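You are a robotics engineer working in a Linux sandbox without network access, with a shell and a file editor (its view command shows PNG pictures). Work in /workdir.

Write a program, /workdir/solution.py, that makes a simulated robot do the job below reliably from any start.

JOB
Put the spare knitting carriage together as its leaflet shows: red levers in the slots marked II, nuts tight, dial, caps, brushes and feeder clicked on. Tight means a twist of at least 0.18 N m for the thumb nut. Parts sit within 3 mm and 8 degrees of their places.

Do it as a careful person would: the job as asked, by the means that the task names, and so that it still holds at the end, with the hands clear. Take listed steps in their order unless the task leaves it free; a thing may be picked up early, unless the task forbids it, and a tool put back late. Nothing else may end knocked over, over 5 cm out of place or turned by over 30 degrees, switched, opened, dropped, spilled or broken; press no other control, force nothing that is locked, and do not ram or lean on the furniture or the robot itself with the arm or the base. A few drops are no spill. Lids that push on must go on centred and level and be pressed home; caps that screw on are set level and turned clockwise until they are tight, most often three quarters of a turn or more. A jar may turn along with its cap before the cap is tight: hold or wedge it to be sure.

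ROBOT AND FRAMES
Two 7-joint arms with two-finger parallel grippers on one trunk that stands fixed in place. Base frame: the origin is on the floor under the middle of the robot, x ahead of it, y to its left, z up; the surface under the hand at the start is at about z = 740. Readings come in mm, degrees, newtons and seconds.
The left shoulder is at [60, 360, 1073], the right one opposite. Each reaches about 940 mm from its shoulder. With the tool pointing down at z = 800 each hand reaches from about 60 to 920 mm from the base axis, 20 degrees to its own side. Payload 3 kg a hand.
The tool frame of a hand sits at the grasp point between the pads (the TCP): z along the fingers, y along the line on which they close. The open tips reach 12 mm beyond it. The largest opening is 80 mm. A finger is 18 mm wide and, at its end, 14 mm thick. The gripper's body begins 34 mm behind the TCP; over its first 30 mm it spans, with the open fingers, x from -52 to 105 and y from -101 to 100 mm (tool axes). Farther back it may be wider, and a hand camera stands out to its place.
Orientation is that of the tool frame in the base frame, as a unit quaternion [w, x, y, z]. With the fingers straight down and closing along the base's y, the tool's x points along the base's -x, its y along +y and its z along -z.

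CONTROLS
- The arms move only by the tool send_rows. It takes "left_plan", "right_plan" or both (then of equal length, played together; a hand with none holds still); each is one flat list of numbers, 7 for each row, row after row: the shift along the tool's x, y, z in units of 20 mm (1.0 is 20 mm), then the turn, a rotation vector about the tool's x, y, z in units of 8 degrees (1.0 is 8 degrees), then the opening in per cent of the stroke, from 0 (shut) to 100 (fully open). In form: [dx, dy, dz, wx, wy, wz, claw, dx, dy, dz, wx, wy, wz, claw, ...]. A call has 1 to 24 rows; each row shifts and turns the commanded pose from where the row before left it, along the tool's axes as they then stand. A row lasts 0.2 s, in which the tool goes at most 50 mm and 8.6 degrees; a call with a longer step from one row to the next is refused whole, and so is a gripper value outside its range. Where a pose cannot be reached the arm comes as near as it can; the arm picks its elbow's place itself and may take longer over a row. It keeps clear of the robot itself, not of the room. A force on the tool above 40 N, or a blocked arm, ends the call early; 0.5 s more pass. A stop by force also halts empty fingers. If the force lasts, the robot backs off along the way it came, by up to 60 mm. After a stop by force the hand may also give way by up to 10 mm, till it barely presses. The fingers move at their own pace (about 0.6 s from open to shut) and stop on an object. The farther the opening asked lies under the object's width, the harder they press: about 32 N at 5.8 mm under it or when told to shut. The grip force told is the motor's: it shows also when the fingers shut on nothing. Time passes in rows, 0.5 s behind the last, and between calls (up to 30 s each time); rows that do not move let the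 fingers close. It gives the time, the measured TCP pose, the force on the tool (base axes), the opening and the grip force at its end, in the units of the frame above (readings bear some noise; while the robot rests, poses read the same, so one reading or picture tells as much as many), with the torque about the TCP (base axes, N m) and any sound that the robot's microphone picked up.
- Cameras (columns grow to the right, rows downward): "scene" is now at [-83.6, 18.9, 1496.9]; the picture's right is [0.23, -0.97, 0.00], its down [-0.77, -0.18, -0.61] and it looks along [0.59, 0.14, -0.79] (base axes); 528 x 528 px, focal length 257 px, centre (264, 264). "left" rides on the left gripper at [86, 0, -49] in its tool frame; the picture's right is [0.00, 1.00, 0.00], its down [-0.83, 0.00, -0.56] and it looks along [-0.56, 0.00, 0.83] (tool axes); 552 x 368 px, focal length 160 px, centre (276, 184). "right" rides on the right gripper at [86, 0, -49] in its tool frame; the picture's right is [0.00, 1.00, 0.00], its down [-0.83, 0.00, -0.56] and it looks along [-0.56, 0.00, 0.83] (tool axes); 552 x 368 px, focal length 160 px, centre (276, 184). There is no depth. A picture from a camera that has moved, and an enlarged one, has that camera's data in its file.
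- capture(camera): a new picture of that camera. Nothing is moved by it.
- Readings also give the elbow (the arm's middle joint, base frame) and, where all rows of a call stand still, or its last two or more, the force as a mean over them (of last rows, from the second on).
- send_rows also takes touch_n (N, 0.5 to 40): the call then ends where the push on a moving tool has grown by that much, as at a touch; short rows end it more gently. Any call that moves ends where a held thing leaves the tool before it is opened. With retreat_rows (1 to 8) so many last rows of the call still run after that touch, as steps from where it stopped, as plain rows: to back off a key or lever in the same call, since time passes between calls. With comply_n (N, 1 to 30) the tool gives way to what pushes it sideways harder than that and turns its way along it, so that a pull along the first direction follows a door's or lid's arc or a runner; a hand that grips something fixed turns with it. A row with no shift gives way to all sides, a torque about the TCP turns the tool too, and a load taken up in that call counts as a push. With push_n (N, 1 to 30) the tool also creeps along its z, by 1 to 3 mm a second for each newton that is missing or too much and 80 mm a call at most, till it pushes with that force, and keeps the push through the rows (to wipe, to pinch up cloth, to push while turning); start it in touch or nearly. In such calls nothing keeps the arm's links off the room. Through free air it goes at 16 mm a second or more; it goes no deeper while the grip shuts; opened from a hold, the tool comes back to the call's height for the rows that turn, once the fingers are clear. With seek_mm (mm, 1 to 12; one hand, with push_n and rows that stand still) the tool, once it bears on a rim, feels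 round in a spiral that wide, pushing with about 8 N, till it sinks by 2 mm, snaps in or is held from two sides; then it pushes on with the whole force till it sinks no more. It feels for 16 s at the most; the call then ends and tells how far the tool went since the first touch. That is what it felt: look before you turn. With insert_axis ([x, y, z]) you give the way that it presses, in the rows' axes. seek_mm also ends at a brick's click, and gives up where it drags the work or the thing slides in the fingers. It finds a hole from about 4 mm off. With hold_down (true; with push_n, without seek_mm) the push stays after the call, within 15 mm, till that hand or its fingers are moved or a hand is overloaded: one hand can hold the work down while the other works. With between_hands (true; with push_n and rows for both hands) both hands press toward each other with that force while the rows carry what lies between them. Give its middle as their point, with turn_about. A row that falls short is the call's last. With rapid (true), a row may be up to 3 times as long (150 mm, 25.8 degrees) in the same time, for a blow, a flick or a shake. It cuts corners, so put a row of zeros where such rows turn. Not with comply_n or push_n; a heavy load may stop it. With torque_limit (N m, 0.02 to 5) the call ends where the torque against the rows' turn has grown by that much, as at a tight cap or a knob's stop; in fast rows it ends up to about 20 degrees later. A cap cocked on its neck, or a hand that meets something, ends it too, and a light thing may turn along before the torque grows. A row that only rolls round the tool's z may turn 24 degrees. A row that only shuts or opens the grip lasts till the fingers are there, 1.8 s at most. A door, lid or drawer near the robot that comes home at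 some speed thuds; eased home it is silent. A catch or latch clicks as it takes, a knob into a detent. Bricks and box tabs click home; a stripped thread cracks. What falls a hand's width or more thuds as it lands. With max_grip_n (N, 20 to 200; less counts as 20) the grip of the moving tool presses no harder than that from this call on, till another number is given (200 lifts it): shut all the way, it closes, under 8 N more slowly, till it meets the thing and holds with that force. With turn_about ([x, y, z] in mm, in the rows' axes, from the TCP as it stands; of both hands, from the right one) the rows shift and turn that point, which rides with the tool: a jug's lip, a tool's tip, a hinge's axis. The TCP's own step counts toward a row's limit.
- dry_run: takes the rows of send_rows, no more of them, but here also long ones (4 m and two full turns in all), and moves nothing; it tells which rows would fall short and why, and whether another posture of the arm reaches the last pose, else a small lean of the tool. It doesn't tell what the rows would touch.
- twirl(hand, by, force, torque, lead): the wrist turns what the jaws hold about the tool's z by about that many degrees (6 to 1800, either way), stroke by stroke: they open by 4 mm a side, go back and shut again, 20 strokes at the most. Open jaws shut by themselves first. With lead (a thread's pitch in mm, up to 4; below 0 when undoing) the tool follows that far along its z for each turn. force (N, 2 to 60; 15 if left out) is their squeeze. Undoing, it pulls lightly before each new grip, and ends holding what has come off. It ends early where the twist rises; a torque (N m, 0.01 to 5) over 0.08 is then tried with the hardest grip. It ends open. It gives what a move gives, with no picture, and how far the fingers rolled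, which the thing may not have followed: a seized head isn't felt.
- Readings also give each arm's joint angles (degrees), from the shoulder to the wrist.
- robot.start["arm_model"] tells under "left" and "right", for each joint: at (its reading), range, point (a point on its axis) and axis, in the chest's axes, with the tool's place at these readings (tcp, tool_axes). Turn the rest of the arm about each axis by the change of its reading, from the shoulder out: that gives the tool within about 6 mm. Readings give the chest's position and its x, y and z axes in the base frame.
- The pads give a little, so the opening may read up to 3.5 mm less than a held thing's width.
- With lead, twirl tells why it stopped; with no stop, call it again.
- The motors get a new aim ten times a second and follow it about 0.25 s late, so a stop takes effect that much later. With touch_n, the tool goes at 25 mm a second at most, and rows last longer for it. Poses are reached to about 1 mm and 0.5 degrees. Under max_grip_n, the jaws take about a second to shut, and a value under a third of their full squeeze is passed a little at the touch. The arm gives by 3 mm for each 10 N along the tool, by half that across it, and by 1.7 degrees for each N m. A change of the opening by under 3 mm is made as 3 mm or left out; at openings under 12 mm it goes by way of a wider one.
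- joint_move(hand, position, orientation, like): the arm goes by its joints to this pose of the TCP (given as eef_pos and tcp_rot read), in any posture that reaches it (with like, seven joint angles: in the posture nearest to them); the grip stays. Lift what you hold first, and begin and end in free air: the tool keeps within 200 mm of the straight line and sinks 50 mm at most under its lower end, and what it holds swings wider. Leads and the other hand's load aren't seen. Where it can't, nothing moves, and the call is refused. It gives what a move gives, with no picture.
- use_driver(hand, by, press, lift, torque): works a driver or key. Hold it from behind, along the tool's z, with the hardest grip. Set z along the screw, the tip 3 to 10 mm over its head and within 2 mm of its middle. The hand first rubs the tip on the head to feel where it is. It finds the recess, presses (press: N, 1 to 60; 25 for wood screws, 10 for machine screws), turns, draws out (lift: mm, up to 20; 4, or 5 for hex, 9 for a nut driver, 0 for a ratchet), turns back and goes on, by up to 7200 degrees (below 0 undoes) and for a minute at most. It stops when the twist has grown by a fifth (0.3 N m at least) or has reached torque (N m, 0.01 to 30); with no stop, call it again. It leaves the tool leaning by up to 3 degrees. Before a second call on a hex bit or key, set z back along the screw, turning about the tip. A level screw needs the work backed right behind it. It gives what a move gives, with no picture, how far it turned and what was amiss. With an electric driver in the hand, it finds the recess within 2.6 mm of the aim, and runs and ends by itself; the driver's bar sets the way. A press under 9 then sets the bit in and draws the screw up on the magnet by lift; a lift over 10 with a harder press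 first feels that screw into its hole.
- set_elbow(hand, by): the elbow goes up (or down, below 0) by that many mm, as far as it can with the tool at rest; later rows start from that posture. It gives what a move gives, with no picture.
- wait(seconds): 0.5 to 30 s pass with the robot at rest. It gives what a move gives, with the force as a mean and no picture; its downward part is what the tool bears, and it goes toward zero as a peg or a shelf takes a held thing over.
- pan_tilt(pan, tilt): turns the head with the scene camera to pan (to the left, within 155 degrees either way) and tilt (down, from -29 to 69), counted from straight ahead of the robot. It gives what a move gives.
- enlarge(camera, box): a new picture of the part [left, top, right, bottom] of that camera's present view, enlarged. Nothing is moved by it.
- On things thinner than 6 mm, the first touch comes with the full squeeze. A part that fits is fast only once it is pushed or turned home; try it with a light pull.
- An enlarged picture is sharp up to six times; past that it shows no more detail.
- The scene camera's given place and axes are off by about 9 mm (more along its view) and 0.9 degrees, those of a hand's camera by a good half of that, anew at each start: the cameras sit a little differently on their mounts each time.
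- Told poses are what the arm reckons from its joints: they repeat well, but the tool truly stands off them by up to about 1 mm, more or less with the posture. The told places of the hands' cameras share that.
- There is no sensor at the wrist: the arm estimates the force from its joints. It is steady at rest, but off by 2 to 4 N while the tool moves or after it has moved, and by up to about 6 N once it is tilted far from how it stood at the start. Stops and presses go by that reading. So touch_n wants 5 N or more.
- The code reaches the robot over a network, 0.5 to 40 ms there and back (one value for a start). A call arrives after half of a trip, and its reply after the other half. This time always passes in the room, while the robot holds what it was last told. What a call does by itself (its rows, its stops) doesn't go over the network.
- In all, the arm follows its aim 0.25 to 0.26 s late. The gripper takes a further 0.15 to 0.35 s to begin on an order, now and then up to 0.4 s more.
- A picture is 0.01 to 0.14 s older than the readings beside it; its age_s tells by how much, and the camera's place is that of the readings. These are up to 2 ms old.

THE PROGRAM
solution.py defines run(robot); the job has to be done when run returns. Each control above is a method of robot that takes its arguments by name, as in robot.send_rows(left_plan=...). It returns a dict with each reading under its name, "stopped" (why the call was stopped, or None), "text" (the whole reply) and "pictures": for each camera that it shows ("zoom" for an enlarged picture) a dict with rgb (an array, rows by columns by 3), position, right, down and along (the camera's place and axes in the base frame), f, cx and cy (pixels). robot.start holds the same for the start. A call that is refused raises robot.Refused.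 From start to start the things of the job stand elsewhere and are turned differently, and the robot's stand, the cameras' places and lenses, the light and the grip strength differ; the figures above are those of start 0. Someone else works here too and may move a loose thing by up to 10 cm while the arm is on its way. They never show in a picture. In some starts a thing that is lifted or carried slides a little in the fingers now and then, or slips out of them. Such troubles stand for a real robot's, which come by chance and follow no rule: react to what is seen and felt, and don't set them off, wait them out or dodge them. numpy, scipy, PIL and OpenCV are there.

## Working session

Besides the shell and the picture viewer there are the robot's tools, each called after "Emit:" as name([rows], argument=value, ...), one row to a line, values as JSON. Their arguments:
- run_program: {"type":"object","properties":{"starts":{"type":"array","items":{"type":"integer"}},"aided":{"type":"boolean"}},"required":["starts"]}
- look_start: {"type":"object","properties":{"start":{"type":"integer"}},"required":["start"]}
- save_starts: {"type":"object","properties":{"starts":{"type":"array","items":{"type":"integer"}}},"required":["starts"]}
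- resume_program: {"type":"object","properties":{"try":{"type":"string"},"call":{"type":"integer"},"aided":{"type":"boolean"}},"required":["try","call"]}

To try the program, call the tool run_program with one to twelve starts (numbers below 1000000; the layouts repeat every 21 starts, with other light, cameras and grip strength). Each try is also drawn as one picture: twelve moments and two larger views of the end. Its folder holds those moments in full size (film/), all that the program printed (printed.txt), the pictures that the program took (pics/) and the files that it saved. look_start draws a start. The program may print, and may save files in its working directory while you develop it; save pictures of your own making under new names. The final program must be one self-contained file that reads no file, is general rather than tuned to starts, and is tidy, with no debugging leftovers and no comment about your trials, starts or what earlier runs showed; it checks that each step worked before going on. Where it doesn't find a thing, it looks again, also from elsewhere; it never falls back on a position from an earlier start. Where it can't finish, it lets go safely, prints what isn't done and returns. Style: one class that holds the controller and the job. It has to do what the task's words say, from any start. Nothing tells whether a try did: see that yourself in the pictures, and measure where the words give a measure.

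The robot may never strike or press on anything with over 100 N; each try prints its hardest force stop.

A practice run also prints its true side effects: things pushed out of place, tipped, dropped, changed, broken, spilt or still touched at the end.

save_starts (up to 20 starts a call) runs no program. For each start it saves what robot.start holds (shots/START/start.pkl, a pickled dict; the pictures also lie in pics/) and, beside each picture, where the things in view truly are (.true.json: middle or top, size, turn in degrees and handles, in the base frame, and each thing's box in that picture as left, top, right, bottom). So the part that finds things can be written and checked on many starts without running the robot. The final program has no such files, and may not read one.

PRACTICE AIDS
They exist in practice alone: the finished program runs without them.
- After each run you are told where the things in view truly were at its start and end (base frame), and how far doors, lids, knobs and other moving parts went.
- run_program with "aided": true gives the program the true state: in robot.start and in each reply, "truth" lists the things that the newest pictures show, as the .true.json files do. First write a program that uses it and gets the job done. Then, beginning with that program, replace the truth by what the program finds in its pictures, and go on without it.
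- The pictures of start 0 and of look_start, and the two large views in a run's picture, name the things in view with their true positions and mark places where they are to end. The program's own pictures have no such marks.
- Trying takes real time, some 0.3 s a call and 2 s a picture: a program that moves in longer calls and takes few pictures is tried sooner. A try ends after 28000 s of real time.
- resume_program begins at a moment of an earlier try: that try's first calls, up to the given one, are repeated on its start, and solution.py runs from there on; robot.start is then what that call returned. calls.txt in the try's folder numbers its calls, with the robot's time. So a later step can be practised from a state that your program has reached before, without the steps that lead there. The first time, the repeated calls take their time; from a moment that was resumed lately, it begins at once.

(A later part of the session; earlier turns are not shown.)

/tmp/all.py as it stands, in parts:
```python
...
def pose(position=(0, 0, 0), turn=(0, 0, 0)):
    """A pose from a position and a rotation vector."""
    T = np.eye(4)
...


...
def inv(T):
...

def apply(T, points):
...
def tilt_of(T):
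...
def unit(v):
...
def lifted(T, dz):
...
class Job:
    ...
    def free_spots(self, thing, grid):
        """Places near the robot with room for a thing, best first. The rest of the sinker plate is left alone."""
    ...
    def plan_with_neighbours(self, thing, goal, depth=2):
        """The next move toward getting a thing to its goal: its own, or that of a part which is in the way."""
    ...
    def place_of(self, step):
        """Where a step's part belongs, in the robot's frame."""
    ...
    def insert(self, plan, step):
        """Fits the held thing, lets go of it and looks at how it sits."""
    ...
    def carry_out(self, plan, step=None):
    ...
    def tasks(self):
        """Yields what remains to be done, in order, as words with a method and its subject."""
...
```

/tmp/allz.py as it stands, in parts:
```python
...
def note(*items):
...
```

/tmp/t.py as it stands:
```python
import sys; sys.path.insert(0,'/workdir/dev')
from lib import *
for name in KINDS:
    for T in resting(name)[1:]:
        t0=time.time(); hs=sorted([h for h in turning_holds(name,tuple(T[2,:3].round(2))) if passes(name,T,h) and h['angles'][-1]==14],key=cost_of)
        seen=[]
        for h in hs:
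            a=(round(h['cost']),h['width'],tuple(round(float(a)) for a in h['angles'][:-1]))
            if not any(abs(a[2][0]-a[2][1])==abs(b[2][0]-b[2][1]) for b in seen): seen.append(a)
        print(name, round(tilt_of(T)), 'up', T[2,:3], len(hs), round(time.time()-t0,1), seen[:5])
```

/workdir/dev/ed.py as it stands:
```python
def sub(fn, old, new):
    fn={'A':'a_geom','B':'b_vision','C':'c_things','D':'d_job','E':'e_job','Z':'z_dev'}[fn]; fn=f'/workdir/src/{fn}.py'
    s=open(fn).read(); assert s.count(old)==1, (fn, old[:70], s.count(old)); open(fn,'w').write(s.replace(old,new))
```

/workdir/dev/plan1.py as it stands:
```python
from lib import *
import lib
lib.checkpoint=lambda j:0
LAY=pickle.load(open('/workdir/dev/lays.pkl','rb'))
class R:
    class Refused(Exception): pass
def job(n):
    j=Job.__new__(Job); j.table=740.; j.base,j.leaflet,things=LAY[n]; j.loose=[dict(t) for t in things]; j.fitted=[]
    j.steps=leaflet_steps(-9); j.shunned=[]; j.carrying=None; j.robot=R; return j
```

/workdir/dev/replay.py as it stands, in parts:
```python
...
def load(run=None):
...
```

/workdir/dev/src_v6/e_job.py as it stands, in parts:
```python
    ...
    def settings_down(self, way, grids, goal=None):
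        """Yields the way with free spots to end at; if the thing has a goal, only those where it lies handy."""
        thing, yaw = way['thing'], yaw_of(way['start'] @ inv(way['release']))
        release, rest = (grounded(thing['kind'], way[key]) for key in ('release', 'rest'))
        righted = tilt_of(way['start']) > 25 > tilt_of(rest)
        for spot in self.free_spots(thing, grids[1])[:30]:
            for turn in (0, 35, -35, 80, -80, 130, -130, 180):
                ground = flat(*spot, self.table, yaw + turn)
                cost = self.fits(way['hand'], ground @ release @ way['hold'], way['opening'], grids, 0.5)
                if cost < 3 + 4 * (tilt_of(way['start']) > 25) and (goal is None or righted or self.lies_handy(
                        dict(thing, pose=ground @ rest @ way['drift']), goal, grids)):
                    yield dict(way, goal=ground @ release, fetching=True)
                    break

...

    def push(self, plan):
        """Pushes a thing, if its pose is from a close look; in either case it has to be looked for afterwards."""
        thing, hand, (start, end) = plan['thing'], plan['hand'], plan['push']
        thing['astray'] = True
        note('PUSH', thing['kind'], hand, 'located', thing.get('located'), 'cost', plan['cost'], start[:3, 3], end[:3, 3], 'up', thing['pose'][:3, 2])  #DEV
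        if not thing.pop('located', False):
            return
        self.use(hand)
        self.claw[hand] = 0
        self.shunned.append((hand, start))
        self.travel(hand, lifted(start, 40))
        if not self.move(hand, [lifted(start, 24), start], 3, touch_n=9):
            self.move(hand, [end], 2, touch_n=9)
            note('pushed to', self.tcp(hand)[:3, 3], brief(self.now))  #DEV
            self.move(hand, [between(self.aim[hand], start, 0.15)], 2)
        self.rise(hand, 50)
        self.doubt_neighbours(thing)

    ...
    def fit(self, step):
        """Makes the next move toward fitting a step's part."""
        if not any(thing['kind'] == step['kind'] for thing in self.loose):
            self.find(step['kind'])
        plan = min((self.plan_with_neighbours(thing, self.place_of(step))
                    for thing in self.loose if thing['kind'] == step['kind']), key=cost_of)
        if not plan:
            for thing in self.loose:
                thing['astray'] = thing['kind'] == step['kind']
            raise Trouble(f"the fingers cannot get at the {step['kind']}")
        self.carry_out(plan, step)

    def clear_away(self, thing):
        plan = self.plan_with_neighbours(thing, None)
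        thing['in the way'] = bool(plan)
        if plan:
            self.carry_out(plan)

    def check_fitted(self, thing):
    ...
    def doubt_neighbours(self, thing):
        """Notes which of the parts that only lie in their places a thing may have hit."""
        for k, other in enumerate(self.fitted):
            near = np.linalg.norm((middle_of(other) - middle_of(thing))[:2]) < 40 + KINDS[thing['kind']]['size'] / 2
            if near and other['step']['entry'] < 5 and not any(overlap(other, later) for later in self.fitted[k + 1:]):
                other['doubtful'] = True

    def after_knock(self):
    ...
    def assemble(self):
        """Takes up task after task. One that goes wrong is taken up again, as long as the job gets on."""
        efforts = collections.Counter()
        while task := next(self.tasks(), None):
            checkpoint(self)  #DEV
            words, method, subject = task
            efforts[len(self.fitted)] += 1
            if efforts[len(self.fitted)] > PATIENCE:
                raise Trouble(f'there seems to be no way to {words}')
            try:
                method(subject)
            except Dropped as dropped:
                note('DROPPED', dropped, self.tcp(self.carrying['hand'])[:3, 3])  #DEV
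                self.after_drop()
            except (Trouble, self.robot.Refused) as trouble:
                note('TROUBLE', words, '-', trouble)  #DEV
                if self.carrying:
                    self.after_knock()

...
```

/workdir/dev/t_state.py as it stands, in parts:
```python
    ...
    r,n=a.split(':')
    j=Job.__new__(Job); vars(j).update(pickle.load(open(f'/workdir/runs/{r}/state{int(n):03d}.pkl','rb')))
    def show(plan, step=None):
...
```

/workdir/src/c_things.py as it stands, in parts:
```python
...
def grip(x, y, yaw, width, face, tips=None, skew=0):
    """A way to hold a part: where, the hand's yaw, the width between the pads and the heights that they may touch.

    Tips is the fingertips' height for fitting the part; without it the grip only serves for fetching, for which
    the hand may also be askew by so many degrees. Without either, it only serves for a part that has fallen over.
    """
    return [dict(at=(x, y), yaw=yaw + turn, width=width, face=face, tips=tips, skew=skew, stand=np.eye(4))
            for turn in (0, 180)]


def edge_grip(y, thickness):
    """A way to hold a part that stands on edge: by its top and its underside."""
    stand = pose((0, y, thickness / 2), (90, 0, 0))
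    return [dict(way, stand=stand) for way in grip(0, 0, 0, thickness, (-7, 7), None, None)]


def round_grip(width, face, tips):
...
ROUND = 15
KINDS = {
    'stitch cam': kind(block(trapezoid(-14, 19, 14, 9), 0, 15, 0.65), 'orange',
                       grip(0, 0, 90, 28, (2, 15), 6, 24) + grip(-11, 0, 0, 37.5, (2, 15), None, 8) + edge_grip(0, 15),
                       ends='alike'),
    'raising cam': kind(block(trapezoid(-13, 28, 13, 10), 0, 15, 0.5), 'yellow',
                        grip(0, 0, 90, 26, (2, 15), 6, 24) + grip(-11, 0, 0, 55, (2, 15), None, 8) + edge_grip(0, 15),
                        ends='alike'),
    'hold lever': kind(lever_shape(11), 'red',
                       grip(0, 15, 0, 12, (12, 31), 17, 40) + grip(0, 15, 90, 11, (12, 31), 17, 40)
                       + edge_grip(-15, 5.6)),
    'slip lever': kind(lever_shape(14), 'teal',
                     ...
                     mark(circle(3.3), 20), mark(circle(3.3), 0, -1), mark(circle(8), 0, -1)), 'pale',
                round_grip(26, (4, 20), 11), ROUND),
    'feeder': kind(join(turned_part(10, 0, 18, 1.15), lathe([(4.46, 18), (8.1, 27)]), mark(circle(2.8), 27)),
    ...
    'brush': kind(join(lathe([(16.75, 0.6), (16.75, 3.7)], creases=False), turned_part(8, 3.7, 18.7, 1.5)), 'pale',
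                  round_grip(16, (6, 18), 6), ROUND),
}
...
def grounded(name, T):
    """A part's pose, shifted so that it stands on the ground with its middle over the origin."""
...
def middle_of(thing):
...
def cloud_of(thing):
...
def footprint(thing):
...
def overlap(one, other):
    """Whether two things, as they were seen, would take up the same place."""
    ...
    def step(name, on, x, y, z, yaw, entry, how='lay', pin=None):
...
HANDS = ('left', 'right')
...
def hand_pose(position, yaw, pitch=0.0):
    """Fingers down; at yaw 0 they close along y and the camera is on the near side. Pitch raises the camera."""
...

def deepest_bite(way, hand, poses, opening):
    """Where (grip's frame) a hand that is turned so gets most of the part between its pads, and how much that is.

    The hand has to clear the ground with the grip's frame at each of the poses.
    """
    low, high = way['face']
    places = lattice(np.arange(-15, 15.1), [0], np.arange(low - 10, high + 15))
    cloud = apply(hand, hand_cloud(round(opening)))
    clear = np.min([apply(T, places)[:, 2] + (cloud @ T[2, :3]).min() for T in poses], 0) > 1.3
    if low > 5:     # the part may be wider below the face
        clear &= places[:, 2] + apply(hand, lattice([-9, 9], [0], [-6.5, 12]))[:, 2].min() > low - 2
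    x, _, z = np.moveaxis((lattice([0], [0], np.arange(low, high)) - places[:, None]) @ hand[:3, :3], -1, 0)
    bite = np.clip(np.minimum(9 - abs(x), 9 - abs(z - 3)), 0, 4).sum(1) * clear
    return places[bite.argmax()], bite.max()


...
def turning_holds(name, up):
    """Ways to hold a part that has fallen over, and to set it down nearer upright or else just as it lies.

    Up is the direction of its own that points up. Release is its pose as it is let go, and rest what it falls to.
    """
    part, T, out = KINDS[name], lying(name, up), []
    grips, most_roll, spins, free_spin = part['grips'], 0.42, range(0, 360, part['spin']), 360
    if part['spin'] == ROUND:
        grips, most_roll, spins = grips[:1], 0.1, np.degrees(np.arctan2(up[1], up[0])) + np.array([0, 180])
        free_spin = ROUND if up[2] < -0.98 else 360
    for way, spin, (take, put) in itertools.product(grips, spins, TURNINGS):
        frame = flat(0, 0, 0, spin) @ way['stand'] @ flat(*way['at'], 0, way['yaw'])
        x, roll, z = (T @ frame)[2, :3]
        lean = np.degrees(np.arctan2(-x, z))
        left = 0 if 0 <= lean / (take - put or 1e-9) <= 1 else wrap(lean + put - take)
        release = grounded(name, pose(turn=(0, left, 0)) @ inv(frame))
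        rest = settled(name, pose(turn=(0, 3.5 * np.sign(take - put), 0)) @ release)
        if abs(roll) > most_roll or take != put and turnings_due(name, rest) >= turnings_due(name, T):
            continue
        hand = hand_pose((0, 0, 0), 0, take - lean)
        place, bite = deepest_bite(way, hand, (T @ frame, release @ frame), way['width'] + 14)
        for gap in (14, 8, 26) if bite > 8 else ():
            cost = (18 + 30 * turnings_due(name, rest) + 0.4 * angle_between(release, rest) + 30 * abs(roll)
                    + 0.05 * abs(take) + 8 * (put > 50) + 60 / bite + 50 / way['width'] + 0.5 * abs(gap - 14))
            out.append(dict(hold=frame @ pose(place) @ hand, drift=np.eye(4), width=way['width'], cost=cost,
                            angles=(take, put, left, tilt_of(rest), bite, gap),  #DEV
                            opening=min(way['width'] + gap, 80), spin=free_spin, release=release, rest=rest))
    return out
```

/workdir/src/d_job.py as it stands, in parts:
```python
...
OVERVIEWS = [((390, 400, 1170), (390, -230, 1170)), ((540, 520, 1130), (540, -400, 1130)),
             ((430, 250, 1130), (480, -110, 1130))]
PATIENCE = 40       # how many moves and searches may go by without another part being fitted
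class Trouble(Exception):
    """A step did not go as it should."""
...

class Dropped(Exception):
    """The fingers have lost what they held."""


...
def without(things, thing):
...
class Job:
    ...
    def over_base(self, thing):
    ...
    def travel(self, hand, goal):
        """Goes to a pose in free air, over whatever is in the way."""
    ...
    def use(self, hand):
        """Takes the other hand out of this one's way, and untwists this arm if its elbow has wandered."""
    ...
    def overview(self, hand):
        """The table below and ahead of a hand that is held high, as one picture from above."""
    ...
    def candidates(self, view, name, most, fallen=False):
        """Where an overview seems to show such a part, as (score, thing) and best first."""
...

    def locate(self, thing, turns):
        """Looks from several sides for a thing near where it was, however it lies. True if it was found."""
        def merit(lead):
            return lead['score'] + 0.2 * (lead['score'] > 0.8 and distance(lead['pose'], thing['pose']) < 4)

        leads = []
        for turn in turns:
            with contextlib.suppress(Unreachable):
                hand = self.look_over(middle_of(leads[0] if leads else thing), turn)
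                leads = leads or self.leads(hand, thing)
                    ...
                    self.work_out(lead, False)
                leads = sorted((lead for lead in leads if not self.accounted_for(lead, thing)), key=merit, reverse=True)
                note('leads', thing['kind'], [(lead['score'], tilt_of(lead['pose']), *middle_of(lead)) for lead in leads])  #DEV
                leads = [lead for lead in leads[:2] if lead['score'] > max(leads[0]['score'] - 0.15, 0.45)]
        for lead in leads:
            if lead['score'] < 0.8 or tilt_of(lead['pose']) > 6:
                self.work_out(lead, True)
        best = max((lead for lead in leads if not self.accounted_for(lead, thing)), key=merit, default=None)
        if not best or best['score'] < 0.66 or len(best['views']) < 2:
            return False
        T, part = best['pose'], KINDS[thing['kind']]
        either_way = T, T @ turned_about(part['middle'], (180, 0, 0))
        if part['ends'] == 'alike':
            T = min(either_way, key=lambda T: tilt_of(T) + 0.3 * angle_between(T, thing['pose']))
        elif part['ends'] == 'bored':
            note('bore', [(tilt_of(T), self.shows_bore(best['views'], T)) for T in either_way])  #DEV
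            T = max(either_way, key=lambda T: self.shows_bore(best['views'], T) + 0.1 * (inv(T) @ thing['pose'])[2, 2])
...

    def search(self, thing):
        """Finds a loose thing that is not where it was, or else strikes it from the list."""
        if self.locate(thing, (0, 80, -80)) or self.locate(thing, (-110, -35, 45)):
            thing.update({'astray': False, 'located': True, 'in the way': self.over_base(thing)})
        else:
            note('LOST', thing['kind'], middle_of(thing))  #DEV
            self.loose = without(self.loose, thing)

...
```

```bash
cd /workdir/dev; python3 - <<'E'
from ed import sub
sub('C', '''                  round_grip(16, (6, 18), 6), ROUND),''', '''                  round_grip(16, (6, 18), 6) + grip(0, 0, 0, 33.5, (0.2, 4), None, None), ROUND),''')
sub('C', '''        grips, most_roll, spins = grips[:1], 0.1, np.degrees(np.arctan2(up[1], up[0])) + np.array([0, 180])
''', '''        grips = [way for way in grips if way['yaw'] == 0]
        most_roll, spins = 0.1, np.degrees(np.arctan2(up[1], up[0])) + np.array([0, 180])
''')
sub('D', '''class Dropped(Exception):''', '''class Missing(Trouble):
    """A part was not found anywhere."""


class Dropped(Exception):''')
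sub('D', '''    def locate(self, thing, turns):
''', '''    def locate(self, thing, turns, enough=0.66):
''')
sub('D', '''best['score'] < 0.66 or''', '''best['score'] < enough or''')
s=open('/workdir/src/d_job.py').read()
k=s.index('    def search(self, thing):')
s=s[:k]+'''    def scan(self, thing):
        """Looks over the whole table for a thing, from one place after another. True if it was found."""
        known = [other for other in without(self.loose + self.fitted, thing)
                 if KINDS[other['kind']]['size'] < 100 or other['kind'] == thing['kind']]
        for hand, viewpoint in (pair for viewpoints in OVERVIEWS[::-1] for pair in zip(HANDS, viewpoints)):
            self.use(hand)
            self.travel(hand, hand_pose(viewpoint, 0, -7))
            new = [lead for score, lead in self.candidates(self.overview(hand), thing['kind'], 8, True)
                   if score > 0.4 and not any(overlap(lead, other) for other in known)]
            for lead in new[:2]:
                known.append(lead)
                last_seen, thing['pose'] = thing.get('pose'), lead['pose']
                if self.locate(thing, (0, 80, -80)):
                    return True
                thing['pose'] = last_seen
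        return False

    def search(self, thing):
        """Finds a loose thing that is not where it was: close by, or anywhere, or close by on weaker signs."""
        if not (self.locate(thing, (0, 80, -80)) or self.locate(thing, (-110, -35, 45)) or self.scan(thing)
                or self.locate(thing, (25, 120, -60), 0.59)):
            note('LOST', thing['kind'], middle_of(thing))  #DEV
            raise Missing(f"a {thing['kind']} was not found")
        thing.update({'astray': False, 'located': True, 'in the way': self.over_base(thing)})

    def find(self, name):
        """Finds a part that is not on the list, and lists it."""
        thing = dict(kind=name)
        if not self.scan(thing):
            raise Missing(f'a {name} was not found')
        self.loose.append(thing)
'''
open('/workdir/src/d_job.py','w').write(s)
sub('E', '''            except (Trouble, self.robot.Refused) as trouble:
                note('TROUBLE', words, '-', trouble)  #DEV
                if self.carrying:''', '''            except (Trouble, self.robot.Refused) as trouble:
                note('TROUBLE', words, '-', trouble)  #DEV
                efforts[len(self.fitted)] += isinstance(trouble, Missing) * PATIENCE // 4
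                if self.carrying:''')
sub('E', '''        for spot in self.free_spots(thing, grids[1])[:30]:''', '''        for spot in self.free_spots(thing, grids[1])[:30 if goal is None or tilt_of(rest) < 25 else 8]:''')
sub('E', '''    def push(self, plan):
        """Pushes a thing, if its pose is from a close look; in either case it has to be looked for afterwards."""
        thing, hand, (start, end) = plan['thing'], plan['hand'], plan['push']
        thing['astray'] = True
''', '''    def uncovered(self):
        """The fitted parts that only lie in their places, with nothing on them."""
        return [thing for k, thing in enumerate(self.fitted) if thing['step']['how'] == 'lay'
                and not any(overlap(thing, later) for later in self.fitted[k + 1:])]

    def make_room(self, thing):
        """Has the part that hems a thing in most closely taken away first. True if there is one to be lifted."""
        def gap(other):
            apart = np.linalg.norm(cloud_of(other)[::3, None, :2] - cloud_of(thing)[::3, :2], axis=2).min()
            beneath = cv2.pointPolygonTest(footprint(other), middle_of(thing)[:2].tolist(), False) > 0
            return np.inf if beneath else apart + 15 * other.get('shifted', 0)

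        other = min(without(self.loose + self.uncovered(), thing), key=gap, default=None)
        thing.update(astray=True, pushes=0)
        if not other or gap(other) > 30:
            return False
        note('MAKE ROOM for', thing['kind'], 'by', other['kind'], gap(other), 'fitted' * ('step' in other))  #DEV
        other.pop('step', None)
        other['shifted'] = other.get('shifted', 0) + 1
        other['in the way'] = True
        self.fitted, self.loose = without(self.fitted, other), [other] + without(self.loose, other)
        return True

    def push(self, plan):
        """Pushes a thing, if its pose is from a close look; in either case it has to be looked for afterwards."""
        thing, hand, (start, end) = plan['thing'], plan['hand'], plan['push']
        thing['astray'] = True
''')
sub('E', '''        if not thing.pop('located', False):
            return
        self.use(hand)
        self.claw[hand] = 0
''', '''        if not thing.pop('located', False) or thing.get('pushes', 0) > 1 and self.make_room(thing):
            return
        thing['pushes'] = thing.get('pushes', 0) + 1
        self.use(hand)
        self.claw[hand] = 0
''')
sub('E', '''        plan = min((self.plan_with_neighbours(thing, self.place_of(step))
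                    for thing in self.loose if thing['kind'] == step['kind']), key=cost_of)
        if not plan:
            for thing in self.loose:
                thing['astray'] = thing['kind'] == step['kind']
            raise Trouble(f"the fingers cannot get at the {step['kind']}")
        self.carry_out(plan, step)

    def clear_away(self, thing):
        plan = self.plan_with_neighbours(thing, None)
        thing['in the way'] = bool(plan)
        if plan:
            self.carry_out(plan)
''', '''        things = [thing for thing in self.loose if thing['kind'] == step['kind']]
        plan = min((self.plan_with_neighbours(thing, self.place_of(step)) for thing in things), key=cost_of)
        if plan:
            self.carry_out(plan, step)
        elif not any(self.make_room(thing) for thing in things):
            raise Trouble(f"the fingers cannot get at the {step['kind']}")

    def clear_away(self, thing):
        plan = self.plan_with_neighbours(thing, None)
        if plan:
            self.carry_out(plan)
        else:
            thing['in the way'] = self.over_base(thing) and self.make_room(thing)
''')
sub('E', '''        for k, other in enumerate(self.fitted):
            near = np.linalg.norm((middle_of(other) - middle_of(thing))[:2]) < 40 + KINDS[thing['kind']]['size'] / 2
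            if near and other['step']['entry'] < 5 and not any(overlap(other, later) for later in self.fitted[k + 1:]):
                other['doubtful'] = True
''', '''        for other in self.uncovered():
            near = np.linalg.norm((middle_of(other) - middle_of(thing))[:2]) < 40 + KINDS[thing['kind']]['size'] / 2
            if near and other['step']['entry'] < 5:
                other['doubtful'] = True
''')
E
python3 /tmp/t.py 2>&1 | cut -c1-230 | tail -2; grep -n "astray\|'in the way'" ../src/*.py | cut -c1-170
```

```text
brush 180 up [ 0.  0. -1.] 34 1.5 [(55, 33.5, (-12, 48, -120, 124, 16)), (55, 33.5, (-28, 30, -122, 124, 16)), (57, 33.5, (0, 48, -132, 124, 16)), (58, 33.5, (-22, 44, -114, 124, 16)), (59, 33.5, (15, -28, 137, 124, 16))]
brush 123 up [ 0.76 -0.36 -0.54] 21 1.6 [(43, 33.5, (-28, 48, -47, 0, 16)), (47, 33.5, (-22, 44, -57, 0, 16)), (49, 33.5, (-28, 56, -39, 0, 14)), (49, 33.5, (-12, 48, -63, 0, 16)), (53, 33.5, (0, 0, -123, 123, 16))]
../src/d_job.py:430:    # ------------------------------------------------------------ looking for a part that is astray
../src/d_job.py:460:                   and not other.get('astray')
../src/d_job.py:558:        thing.update({'astray': False, 'located': True, 'in the way': self.over_base(thing)})
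../src/e_job.py:142:                thing['in the way'] = later > now + 12
../src/e_job.py:176:                thing['astray'] = thing['unsighted'] = True
../src/e_job.py:193:                thing['astray'] = True
../src/e_job.py:283:                    thing.update({'pose': goal, 'in the way': False, 'astray': tilt_of(plan['start']) > 25})
../src/e_job.py:289:        thing['astray'] = True
../src/e_job.py:493:        thing.update(astray=True, pushes=0)
../src/e_job.py:499:        other['in the way'] = True
../src/e_job.py:506:        thing['astray'] = True
../src/e_job.py:549:            thing['in the way'] = self.over_base(thing) and self.make_room(thing)
../src/e_job.py:557:            self.loose.append({'kind': thing['kind'], 'pose': thing['pose'], 'in the way': True})
../src/e_job.py:575:        plan['thing']['astray'] = True
../src/e_job.py:582:        for flag, words, method, things in (('astray', 'find', self.search, self.loose),
../src/e_job.py:583:                                            ('in the way', 'clear away', self.clear_away, self.loose),
```

```bash
cd /workdir/dev; cat > /tmp/ts.py <<'E'
import sys, pickle, glob, time; sys.path.insert(0,'/workdir/dev')
from replay import *
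G=load(); globals().update(G)
def go(r,n,fix=None,times=3):
    j=Job.__new__(Job); vars(j).update(pickle.load(open(f'/workdir/runs/{r}/state{int(n):03d}.pkl','rb')))
    if fix: fix(j)
    def show(plan, step=None):
        t=plan['thing']; print('  ', t['kind'], 'tilt', round(tilt_of(t['pose'])), apply(inv(j.base), middle_of(t)).round(), plan['hand'], 'cost', round(plan['cost']), end=' ')
        if 'push' in plan: print('PUSH', unit((plan['push'][1]-plan['push'][0])[:3,3]), 'up', t['pose'][:3,2]); j.make_room(t)
        else:
            print('fetch' if plan['fetching'] else 'fit', 'w', plan['width'], np.round(plan['angles']), 'to', plan['goal'][:3,3].round())
            if not plan['fetching']: raise SystemExit
            t['pose']=plan['goal']@inv(grounded(t['kind'],plan['release']))@grounded(t['kind'],plan['rest'])@plan['drift']; t['in the way']=False
    j.carry_out=show
    j.search=lambda t: t.update(astray=False)
    j.check_fitted=lambda t: t.update(doubtful=False)
    print(r,n)
    for k in range(times):
        words, method, subject = next(j.tasks()); print(' ', words); t0=time.time()
        try: method(subject)
        except (Trouble) as e: print('  ', repr(e))
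        except SystemExit: break
        if time.time()-t0>3: print('   time', round(time.time()-t0,1))
def nut18(j):
    t=[t for t in j.loose if t['kind']=='nut' and j.over_base(t)][0]; t['pose']=pose((589.7,75.7,772),(180,0,0))
go('029_start18',606,nut18,8)
go('029_start26',349,None,6)
go('029_start26',483,None,6)
go('029_start39',483,None,8)
go('029_start5',899,None,5)
E
python3 /tmp/ts.py
```

```text
029_start18 606
  clear away the nut
   nut tilt 180 [-49. -74.  -0.] left cost 214 PUSH [0. 1. 0.] up [ 0. -0. -1.]
  0    0s MAKE ROOM for nut by sinker plate 2.31 fitted
  find the nut
  clear away the sinker plate
   sinker plate tilt 0 [-83.  -0.   7.] left cost 17 fetch w 8 [0 0 0] to [ 508. -155.  740.]
  clear away the nut
   nut tilt 180 [-49. -74.  -0.] left cost 214 PUSH [0. 1. 0.] up [ 0. -0. -1.]
  find the nut
  clear away the nut
   nut tilt 180 [-49. -74.  -0.] left cost 214 PUSH [0. 1. 0.] up [ 0. -0. -1.]
  find the nut
  clear away the nut
   nut tilt 180 [-49. -74.  -0.] left cost 214 PUSH [0. 1. 0.] up [ 0. -0. -1.]
029_start26 349
  clear away the slip lever
   slip lever tilt 88 [11. -1.  7.] left cost 200 PUSH [-0.63 -0.78  0.  ] up [-0.99 -0.1   0.03]
  0    0s MAKE ROOM for slip lever by stitch cam 3.47 fitted
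  find the slip lever
  clear away the stitch cam
   stitch cam tilt 0 [-7. 36.  7.] left cost 30 fetch w 28 [0. 0. 8. 8. 0.] to [495. 170. 740.]
  clear away the slip lever
   slip lever tilt 88 [11. -1.  7.] left cost 184 PUSH [-0.59  0.81  0.  ] up [-0.99 -0.1   0.03]
  0    0s MAKE ROOM for slip lever by raising cam 12.80 fitted
  find the slip lever
  clear away the raising cam
   raising cam tilt 0 [54.  0.  8.] left cost 33 fetch w 55 [0. 0. 0. 8. 0.] to [595. -80. 740.]
029_start26 483
  fit a slip lever
   slip lever tilt 0 [ -12. -460.   -6.] right cost 16 fetch w 14 [0 0 0] to [ 620. -180.  740.]
  fit a slip lever
   slip lever tilt 0 [ -19. -331.   -6.] left cost 1 fit w 14 [0 0 0] to [699. 238. 762.]
029_start39 483
  fit a slip lever
  0    0s MAKE ROOM for slip lever by nut 0.57 
  find the slip lever
  clear away the nut
   nut tilt 0 [  57. -180.  -12.] right cost 33 fetch w 26 [ 0 14  0] to [570. -80. 740.]
   time 3.8
  fit a slip lever
   slip lever tilt 91 [  50. -160.  -15.] left cost 79 fetch w 12 [  0.   0. -91.  90.  56.  14.] to [605. -17. 747.]
  fit a slip lever
   slip lever tilt 90 [ -43. -180.  -15.] right cost 49 fetch w 12 [-28.  48. -14.   1.  21.  14.] to [497. -52. 741.]
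  fit a slip lever
   slip lever tilt 1 [-143. -205.   -6.] left cost 1 fit w 14 [0 0 0] to [698.  62. 762.]
029_start5 899
  fit a dial
   dial tilt 177 [-207.  -54.  -13.] right cost 77 fetch w 44 [-28.  56. -93.  91.  45.  14.] to [442. 153. 763.]
  fit a dial
   dial tilt 91 [-194.   -3.    0.] right cost 44 fetch w 44 [-28.  48. -15.   0.  57.  14.] to [444.  97. 746.]
  fit a dial
   dial tilt 0 [-194.  -53.  -14.] left cost 1 fit w 44 [0 0 0] to [639. 149. 794.]
```

```bash
cd /workdir/dev; grep -n "def deepest_bite" -A 52 ../src/c_things.py | sed -n 1,60p; python3 - <<'E'
from ed import sub
sub('C', '''def deepest_bite(way, hand, poses, opening):
    """Where (grip's frame) a hand that is turned so gets most of the part between its pads, and how much that is.

    The hand has to clear the ground with the grip's frame at each of the poses.
    """''', '''def deepest_bites(way, hand, taken, released, opening):
    """Yields where (grip's frame) a hand that is turned so has most of the part between its pads, and how much that is.

    The hand has to clear the ground with the grip's frame at both poses; for the later answers, by more and more.
    """''')
sub('C', '''    clear = np.min([apply(T, places)[:, 2] + (cloud @ T[2, :3]).min() for T in poses], 0) > 1.3
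''', '''    first, last = (apply(T, places)[:, 2] + (cloud @ T[2, :3]).min() for T in (taken, released))
    clear = np.minimum(first, last) > 1.3
''')
sub('C', '''    return places[bite.argmax()], bite.max()
''', '''    while bite.max() > 8:
        yield places[bite.argmax()], bite.max()
        bite = bite * (first > first[bite.argmax()] + 4)
''')
sub('C', '''        place, bite = deepest_bite(way, hand, (T @ frame, release @ frame), way['width'] + 14)
        for gap in (14, 8, 26) if bite > 8 else ():
''', '''        bites = deepest_bites(way, hand, T @ frame, release @ frame, way['width'] + 14)
        for (rank, (place, bite)), gap in itertools.product(zip(range(3), bites), (14, 8, 26)):
''')
sub('C', '''+ 60 / bite + 50 / way['width'] + 0.5 * abs(gap - 14))''', '''+ 60 / bite + 50 / way['width'] + 0.5 * abs(gap - 14) + 5 * rank)''')
sub('C', '''def edge_grip(y, thickness):
    """A way to hold a part that stands on edge: by its top and its underside."""
    stand = pose((0, y, thickness / 2), (90, 0, 0))
    return [dict(way, stand=stand) for way in grip(0, 0, 0, thickness, (-7, 7), None, None)]
''', '''def fallen_grip(y, z, roll, width, face):
    """A grip for a part that has fallen over, given in a frame that is shifted and rolled against the part's."""
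    return [dict(way, stand=pose((0, y, z), (roll, 0, 0))) for way in grip(0, 0, 0, width, face, None, None)]
''')
s=open('/workdir/src/c_things.py').read()
s=s.replace("grip(-11, 0, 0, 37.5, (2, 15), None, 8) + edge_grip(0, 15),\n                       ends","grip(-11, 0, 0, 37.5, (2, 15), None, 8)\n                       + fallen_grip(0, 7.5, 90, 15, (-7, 7)), ends")
s=s.replace("grip(-11, 0, 0, 55, (2, 15), None, 8) + edge_grip(0, 15),\n                        ends","grip(-11, 0, 0, 55, (2, 15), None, 8)\n                        + fallen_grip(0, 7.5, 90, 15, (-7, 7)), ends")
s=s.replace("edge_grip(-15, 5.6)","fallen_grip(-15, 2.8, 90, 5.6, (-7, 7))")
s=s.replace("round_grip(26, (4, 20), 11), ROUND),","round_grip(26, (4, 20), 11) + fallen_grip(0, 20, 180, 16, (16, 21)), ROUND),")
s=s.replace("grip(0, 0, 0, 33.5, (0.2, 4), None, None)","fallen_grip(0, 0, 0, 33.5, (0.2, 4))")
open('/workdir/src/c_things.py','w').write(s)
E
python3 /tmp/ts.py
```

```text
448:def deepest_bite(way, hand, poses, opening):
449-    """Where (grip's frame) a hand that is turned so gets most of the part between its pads, and how much that is.
450-
451-    The hand has to clear the ground with the grip's frame at each of the poses.
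452-    """
453-    low, high = way['face']
454-    places = lattice(np.arange(-15, 15.1), [0], np.arange(low - 10, high + 15))
455-    cloud = apply(hand, hand_cloud(round(opening)))
456-    clear = np.min([apply(T, places)[:, 2] + (cloud @ T[2, :3]).min() for T in poses], 0) > 1.3
457-    if low > 5:     # the part may be wider below the face
458-        clear &= places[:, 2] + apply(hand, lattice([-9, 9], [0], [-6.5, 12]))[:, 2].min() > low - 2
459-    x, _, z = np.moveaxis((lattice([0], [0], np.arange(low, high)) - places[:, None]) @ hand[:3, :3], -1, 0)
460-    bite = np.clip(np.minimum(9 - abs(x), 9 - abs(z - 3)), 0, 4).sum(1) * clear
461-    return places[bite.argmax()], bite.max()
462-
463-
464-@functools.cache
465-def turning_holds(name, up):
466-    """Ways to hold a part that has fallen over, and to set it down nearer upright or else just as it lies.
467-
468-    Up is the direction of its own that points up. Release is its pose as it is let go, and rest what it falls to.
469-    """
470-    part, T, out = KINDS[name], lying(name, up), []
471-    grips, most_roll, spins, free_spin = part['grips'], 0.42, range(0, 360, part['spin']), 360
472-    if part['spin'] == ROUND:
473-        grips = [way for way in grips if way['yaw'] == 0]
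474-        most_roll, spins = 0.1, np.degrees(np.arctan2(up[1], up[0])) + np.array([0, 180])
475-        free_spin = ROUND if up[2] < -0.98 else 360
476-    for way, spin, (take, put) in itertools.product(grips, spins, TURNINGS):
477-        frame = flat(0, 0, 0, spin) @ way['stand'] @ flat(*way['at'], 0, way['yaw'])
478-        x, roll, z = (T @ frame)[2, :3]
479-        lean = np.degrees(np.arctan2(-x, z))
480-        left = 0 if 0 <= lean / (take - put or 1e-9) <= 1 else wrap(lean + put - take)
481-        release = grounded(name, pose(turn=(0, left, 0)) @ inv(frame))
482-        rest = settled(name, pose(turn=(0, 3.5 * np.sign(take - put), 0)) @ release)
483-        if abs(roll) > most_roll or take != put and turnings_due(name, rest) >= turnings_due(name, T):
484-            continue
485-        hand = hand_pose((0, 0, 0), 0, take - lean)
486-        place, bite = deepest_bite(way, hand, (T @ frame, release @ frame), way['width'] + 14)
487-        for gap in (14, 8, 26) if bite > 8 else ():
488-            cost = (18 + 30 * turnings_due(name, rest) + 0.4 * angle_between(release, rest) + 30 * abs(roll)
489-                    + 0.05 * abs(take) + 8 * (put > 50) + 60 / bite + 50 / way['width'] + 0.5 * abs(gap - 14))
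490-            out.append(dict(hold=frame @ pose(place) @ hand, drift=np.eye(4), width=way['width'], cost=cost,
491-                            angles=(take, put, left, tilt_of(rest), bite, gap),  #DEV
492-                            opening=min(way['width'] + gap, 80), spin=free_spin, release=release, rest=rest))
493-    return out
029_start18 606
  clear away the nut
   nut tilt 180 [-49. -74.  -0.] left cost 214 PUSH [0. 1. 0.] up [ 0. -0. -1.]
  0    0s MAKE ROOM for nut by sinker plate 2.31 fitted
  find the nut
  clear away the sinker plate
   sinker plate tilt 0 [-83.  -0.   7.] left cost 17 fetch w 8 [0 0 0] to [ 508. -155.  740.]
  clear away the nut
   nut tilt 180 [-49. -74.  -0.] right cost 111 fetch w 16 [  0.   0.   0. 180.  14.  14.] to [445.  95. 760.]
  fit a sinker plate
   sinker plate tilt 0 [-143. -304.  -15.] left cost 3 fit w 8 [0 0 0] to [567. 150. 762.]
029_start26 349
  clear away the slip lever
   slip lever tilt 88 [11. -1.  7.] left cost 200 PUSH [-0.63 -0.78  0.  ] up [-0.99 -0.1   0.03]
  0    0s MAKE ROOM for slip lever by stitch cam 3.47 fitted
  find the slip lever
  clear away the stitch cam
   stitch cam tilt 0 [-7. 36.  7.] left cost 30 fetch w 28 [0. 0. 8. 8. 0.] to [495. 170. 740.]
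  clear away the slip lever
   slip lever tilt 88 [11. -1.  7.] left cost 184 PUSH [-0.59  0.81  0.  ] up [-0.99 -0.1   0.03]
  0    0s MAKE ROOM for slip lever by raising cam 12.80 fitted
  find the slip lever
  clear away the raising cam
   raising cam tilt 0 [54.  0.  8.] left cost 33 fetch w 55 [0. 0. 0. 8. 0.] to [595. -80. 740.]
029_start26 483
  fit a slip lever
   slip lever tilt 0 [ -12. -460.   -6.] right cost 16 fetch w 14 [0 0 0] to [ 620. -180.  740.]
  fit a slip lever
   slip lever tilt 0 [ -19. -331.   -6.] left cost 1 fit w 14 [0 0 0] to [699. 238. 762.]
029_start39 483
  fit a slip lever
  0    0s MAKE ROOM for slip lever by nut 0.57 
  find the slip lever
  clear away the nut
   nut tilt 0 [  57. -180.  -12.] right cost 33 fetch w 26 [ 0 14  0] to [570. -80. 740.]
   time 3.4
  fit a slip lever
   slip lever tilt 91 [  50. -160.  -15.] left cost 79 fetch w 12 [  0.   0. -91.  90.  56.  14.] to [605. -17. 747.]
  fit a slip lever
   slip lever tilt 90 [ -43. -180.  -15.] right cost 49 fetch w 12 [-28.  48. -14.   1.  21.  14.] to [497. -52. 741.]
  fit a slip lever
   slip lever tilt 1 [-143. -205.   -6.] left cost 1 fit w 14 [0 0 0] to [698.  62. 762.]
029_start5 899
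  fit a dial
   dial tilt 177 [-207.  -54.  -13.] right cost 77 fetch w 44 [-28.  56. -93.  91.  45.  14.] to [442. 153. 763.]
  fit a dial
   dial tilt 91 [-194.   -3.    0.] right cost 44 fetch w 44 [-28.  48. -15.   0.  57.  14.] to [444.  97. 746.]
  fit a dial
   dial tilt 0 [-194.  -53.  -14.] left cost 1 fit w 44 [0 0 0] to [639. 149. 794.]
```

```bash
cd /workdir
cd dev; timeout 560 python3 plan2.py 2>&1 | tail -24 | cut -c1-200; cd ..; python3 dev/build.py
```

```text
0 (15s) 19:F brush r47(-28,-14,0)
1 (20s) 6:F slip lever r52(-28,0,-32), 8:F tripper r23, 11:D handle l16(-8,0,0), 16:F nut r16, 19:D brush r14(-8,0,0)
2 (21s) 3:F hold lever l29(28,0,8), 4:F hold lever r34(37,0,8), 8:D tripper r23(-16,0,0), 11:F handle l35(-28,21,0), 13:F cap l28(0,0,0,9,0)
3 (13s) 8:D tripper r22(16,0,0), 10:F dial r29(-28,0,0), 11:F handle l30(-15,-21,0)
4 (19s) 0:F nut l35(0,0,0,11,0), 3:F hold lever r21(-15,0,0), 4:F hold lever l28(0,0,0,14,0), 5:F slip lever r16, 10:F dial r37(-28,-7,0), 11:F handle l26(0,21,0)
5 (14s) 0:F nut l17, 1:F stitch cam l31(0,7,0), 2:D raising cam l14, 16:F nut r21(-15,0,0)
6 (11s) 8:D tripper l23(16,0,0), 11:F handle l25(0,21,0), 17:F feeder r57(37,0,0,7,0)
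7 (13s) 1:F stitch cam r38(-28,-7,0), 2:D raising cam l14, 6:D slip lever r23(-16,0,0), 8:D tripper r19(8,0,0), 11:F handle l23(0,14,0)
8 (13s) 2:D raising cam l12, 3:F hold lever r16, 11:F handle l23(0,14,0)
9 (15s) 1:D stitch cam l16(-8,0,0), 6:F slip lever r38(28,0,24), 11:F handle l33(28,14,0)
10 (12s) 4:D hold lever r24(-16,0,0), 5:D slip lever r17(-8,0,0), 6:F slip lever r67(-28,-14,-32), 19:D brush r23(-16,0,0)
11 (11s) 2:F raising cam l44(-15,0,0,6,-5), 2:D raising cam l13, 8:F tripper r17, 8:D tripper l20(16,0,0), 16:F nut r25(-28,0,0), 18:D brush r19(-16,0,0), 19:D brush r23(-16,0,0)
12 (12s) 0:F brush l25, 2:D raising cam l13, 9:F ring r40(-28,0,0)
13 (12s) 1:D stitch cam l15(8,0,0), 2:D raising cam l22, 4:F hold lever r25(-28,0,0), 9:F ring r20, 10:F dial r24(-28,0,0), 11:F handle l28(0,21,0), 12:D cap l20(-16,0,0), 13:D cap l21(-8,0,0), 16:F n
14 (11s) 2:D raising cam l12, 8:F tripper r16, 11:F handle l37(-15,-28,0), 12:F cap r16, 19:D brush r16(-16,0,0)
15 (25s) 3:F hold lever r17, 8:D tripper r17(-8,0,0), 10:F dial r34(44,0,0), 12:F cap r20, 13:D cap r25(16,0,0), 17:F feeder r81(50,0,0,6,0), 19:D brush r17(-8,0,0)
16 (16s) 4:F hold lever r43(44,0,-8), 8:F tripper l27(0,0,-8), 11:F handle l36(-15,-35,0), 13:D cap r17(-16,0,0), 16:F nut r24(-28,0,0), 18:D brush r22(-16,0,0)
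17 (15s) 6:D slip lever r15(-8,0,0), 11:D handle l21(-16,0,0), 12:F cap r25(-28,0,0), 13:F cap r25(-28,0,0), 17:F feeder r26(0,0,0,11,0)
18 (14s) 0:F nut l17, 0:F stitch cam r27(0,-7,0), 1:F stitch cam r34(-28,0,8), 2:D raising cam l12, 8:D tripper r22(-16,0,0), 11:D handle l20(-16,0,0)
19 (9s) 2:F raising cam r17, 3:F hold lever r16, 8:F tripper r16, 11:F handle l39(-28,0,-8), 16:F nut r28(-28,0,0), 17:D feeder r21(-16,0,0)
2272 lines
```

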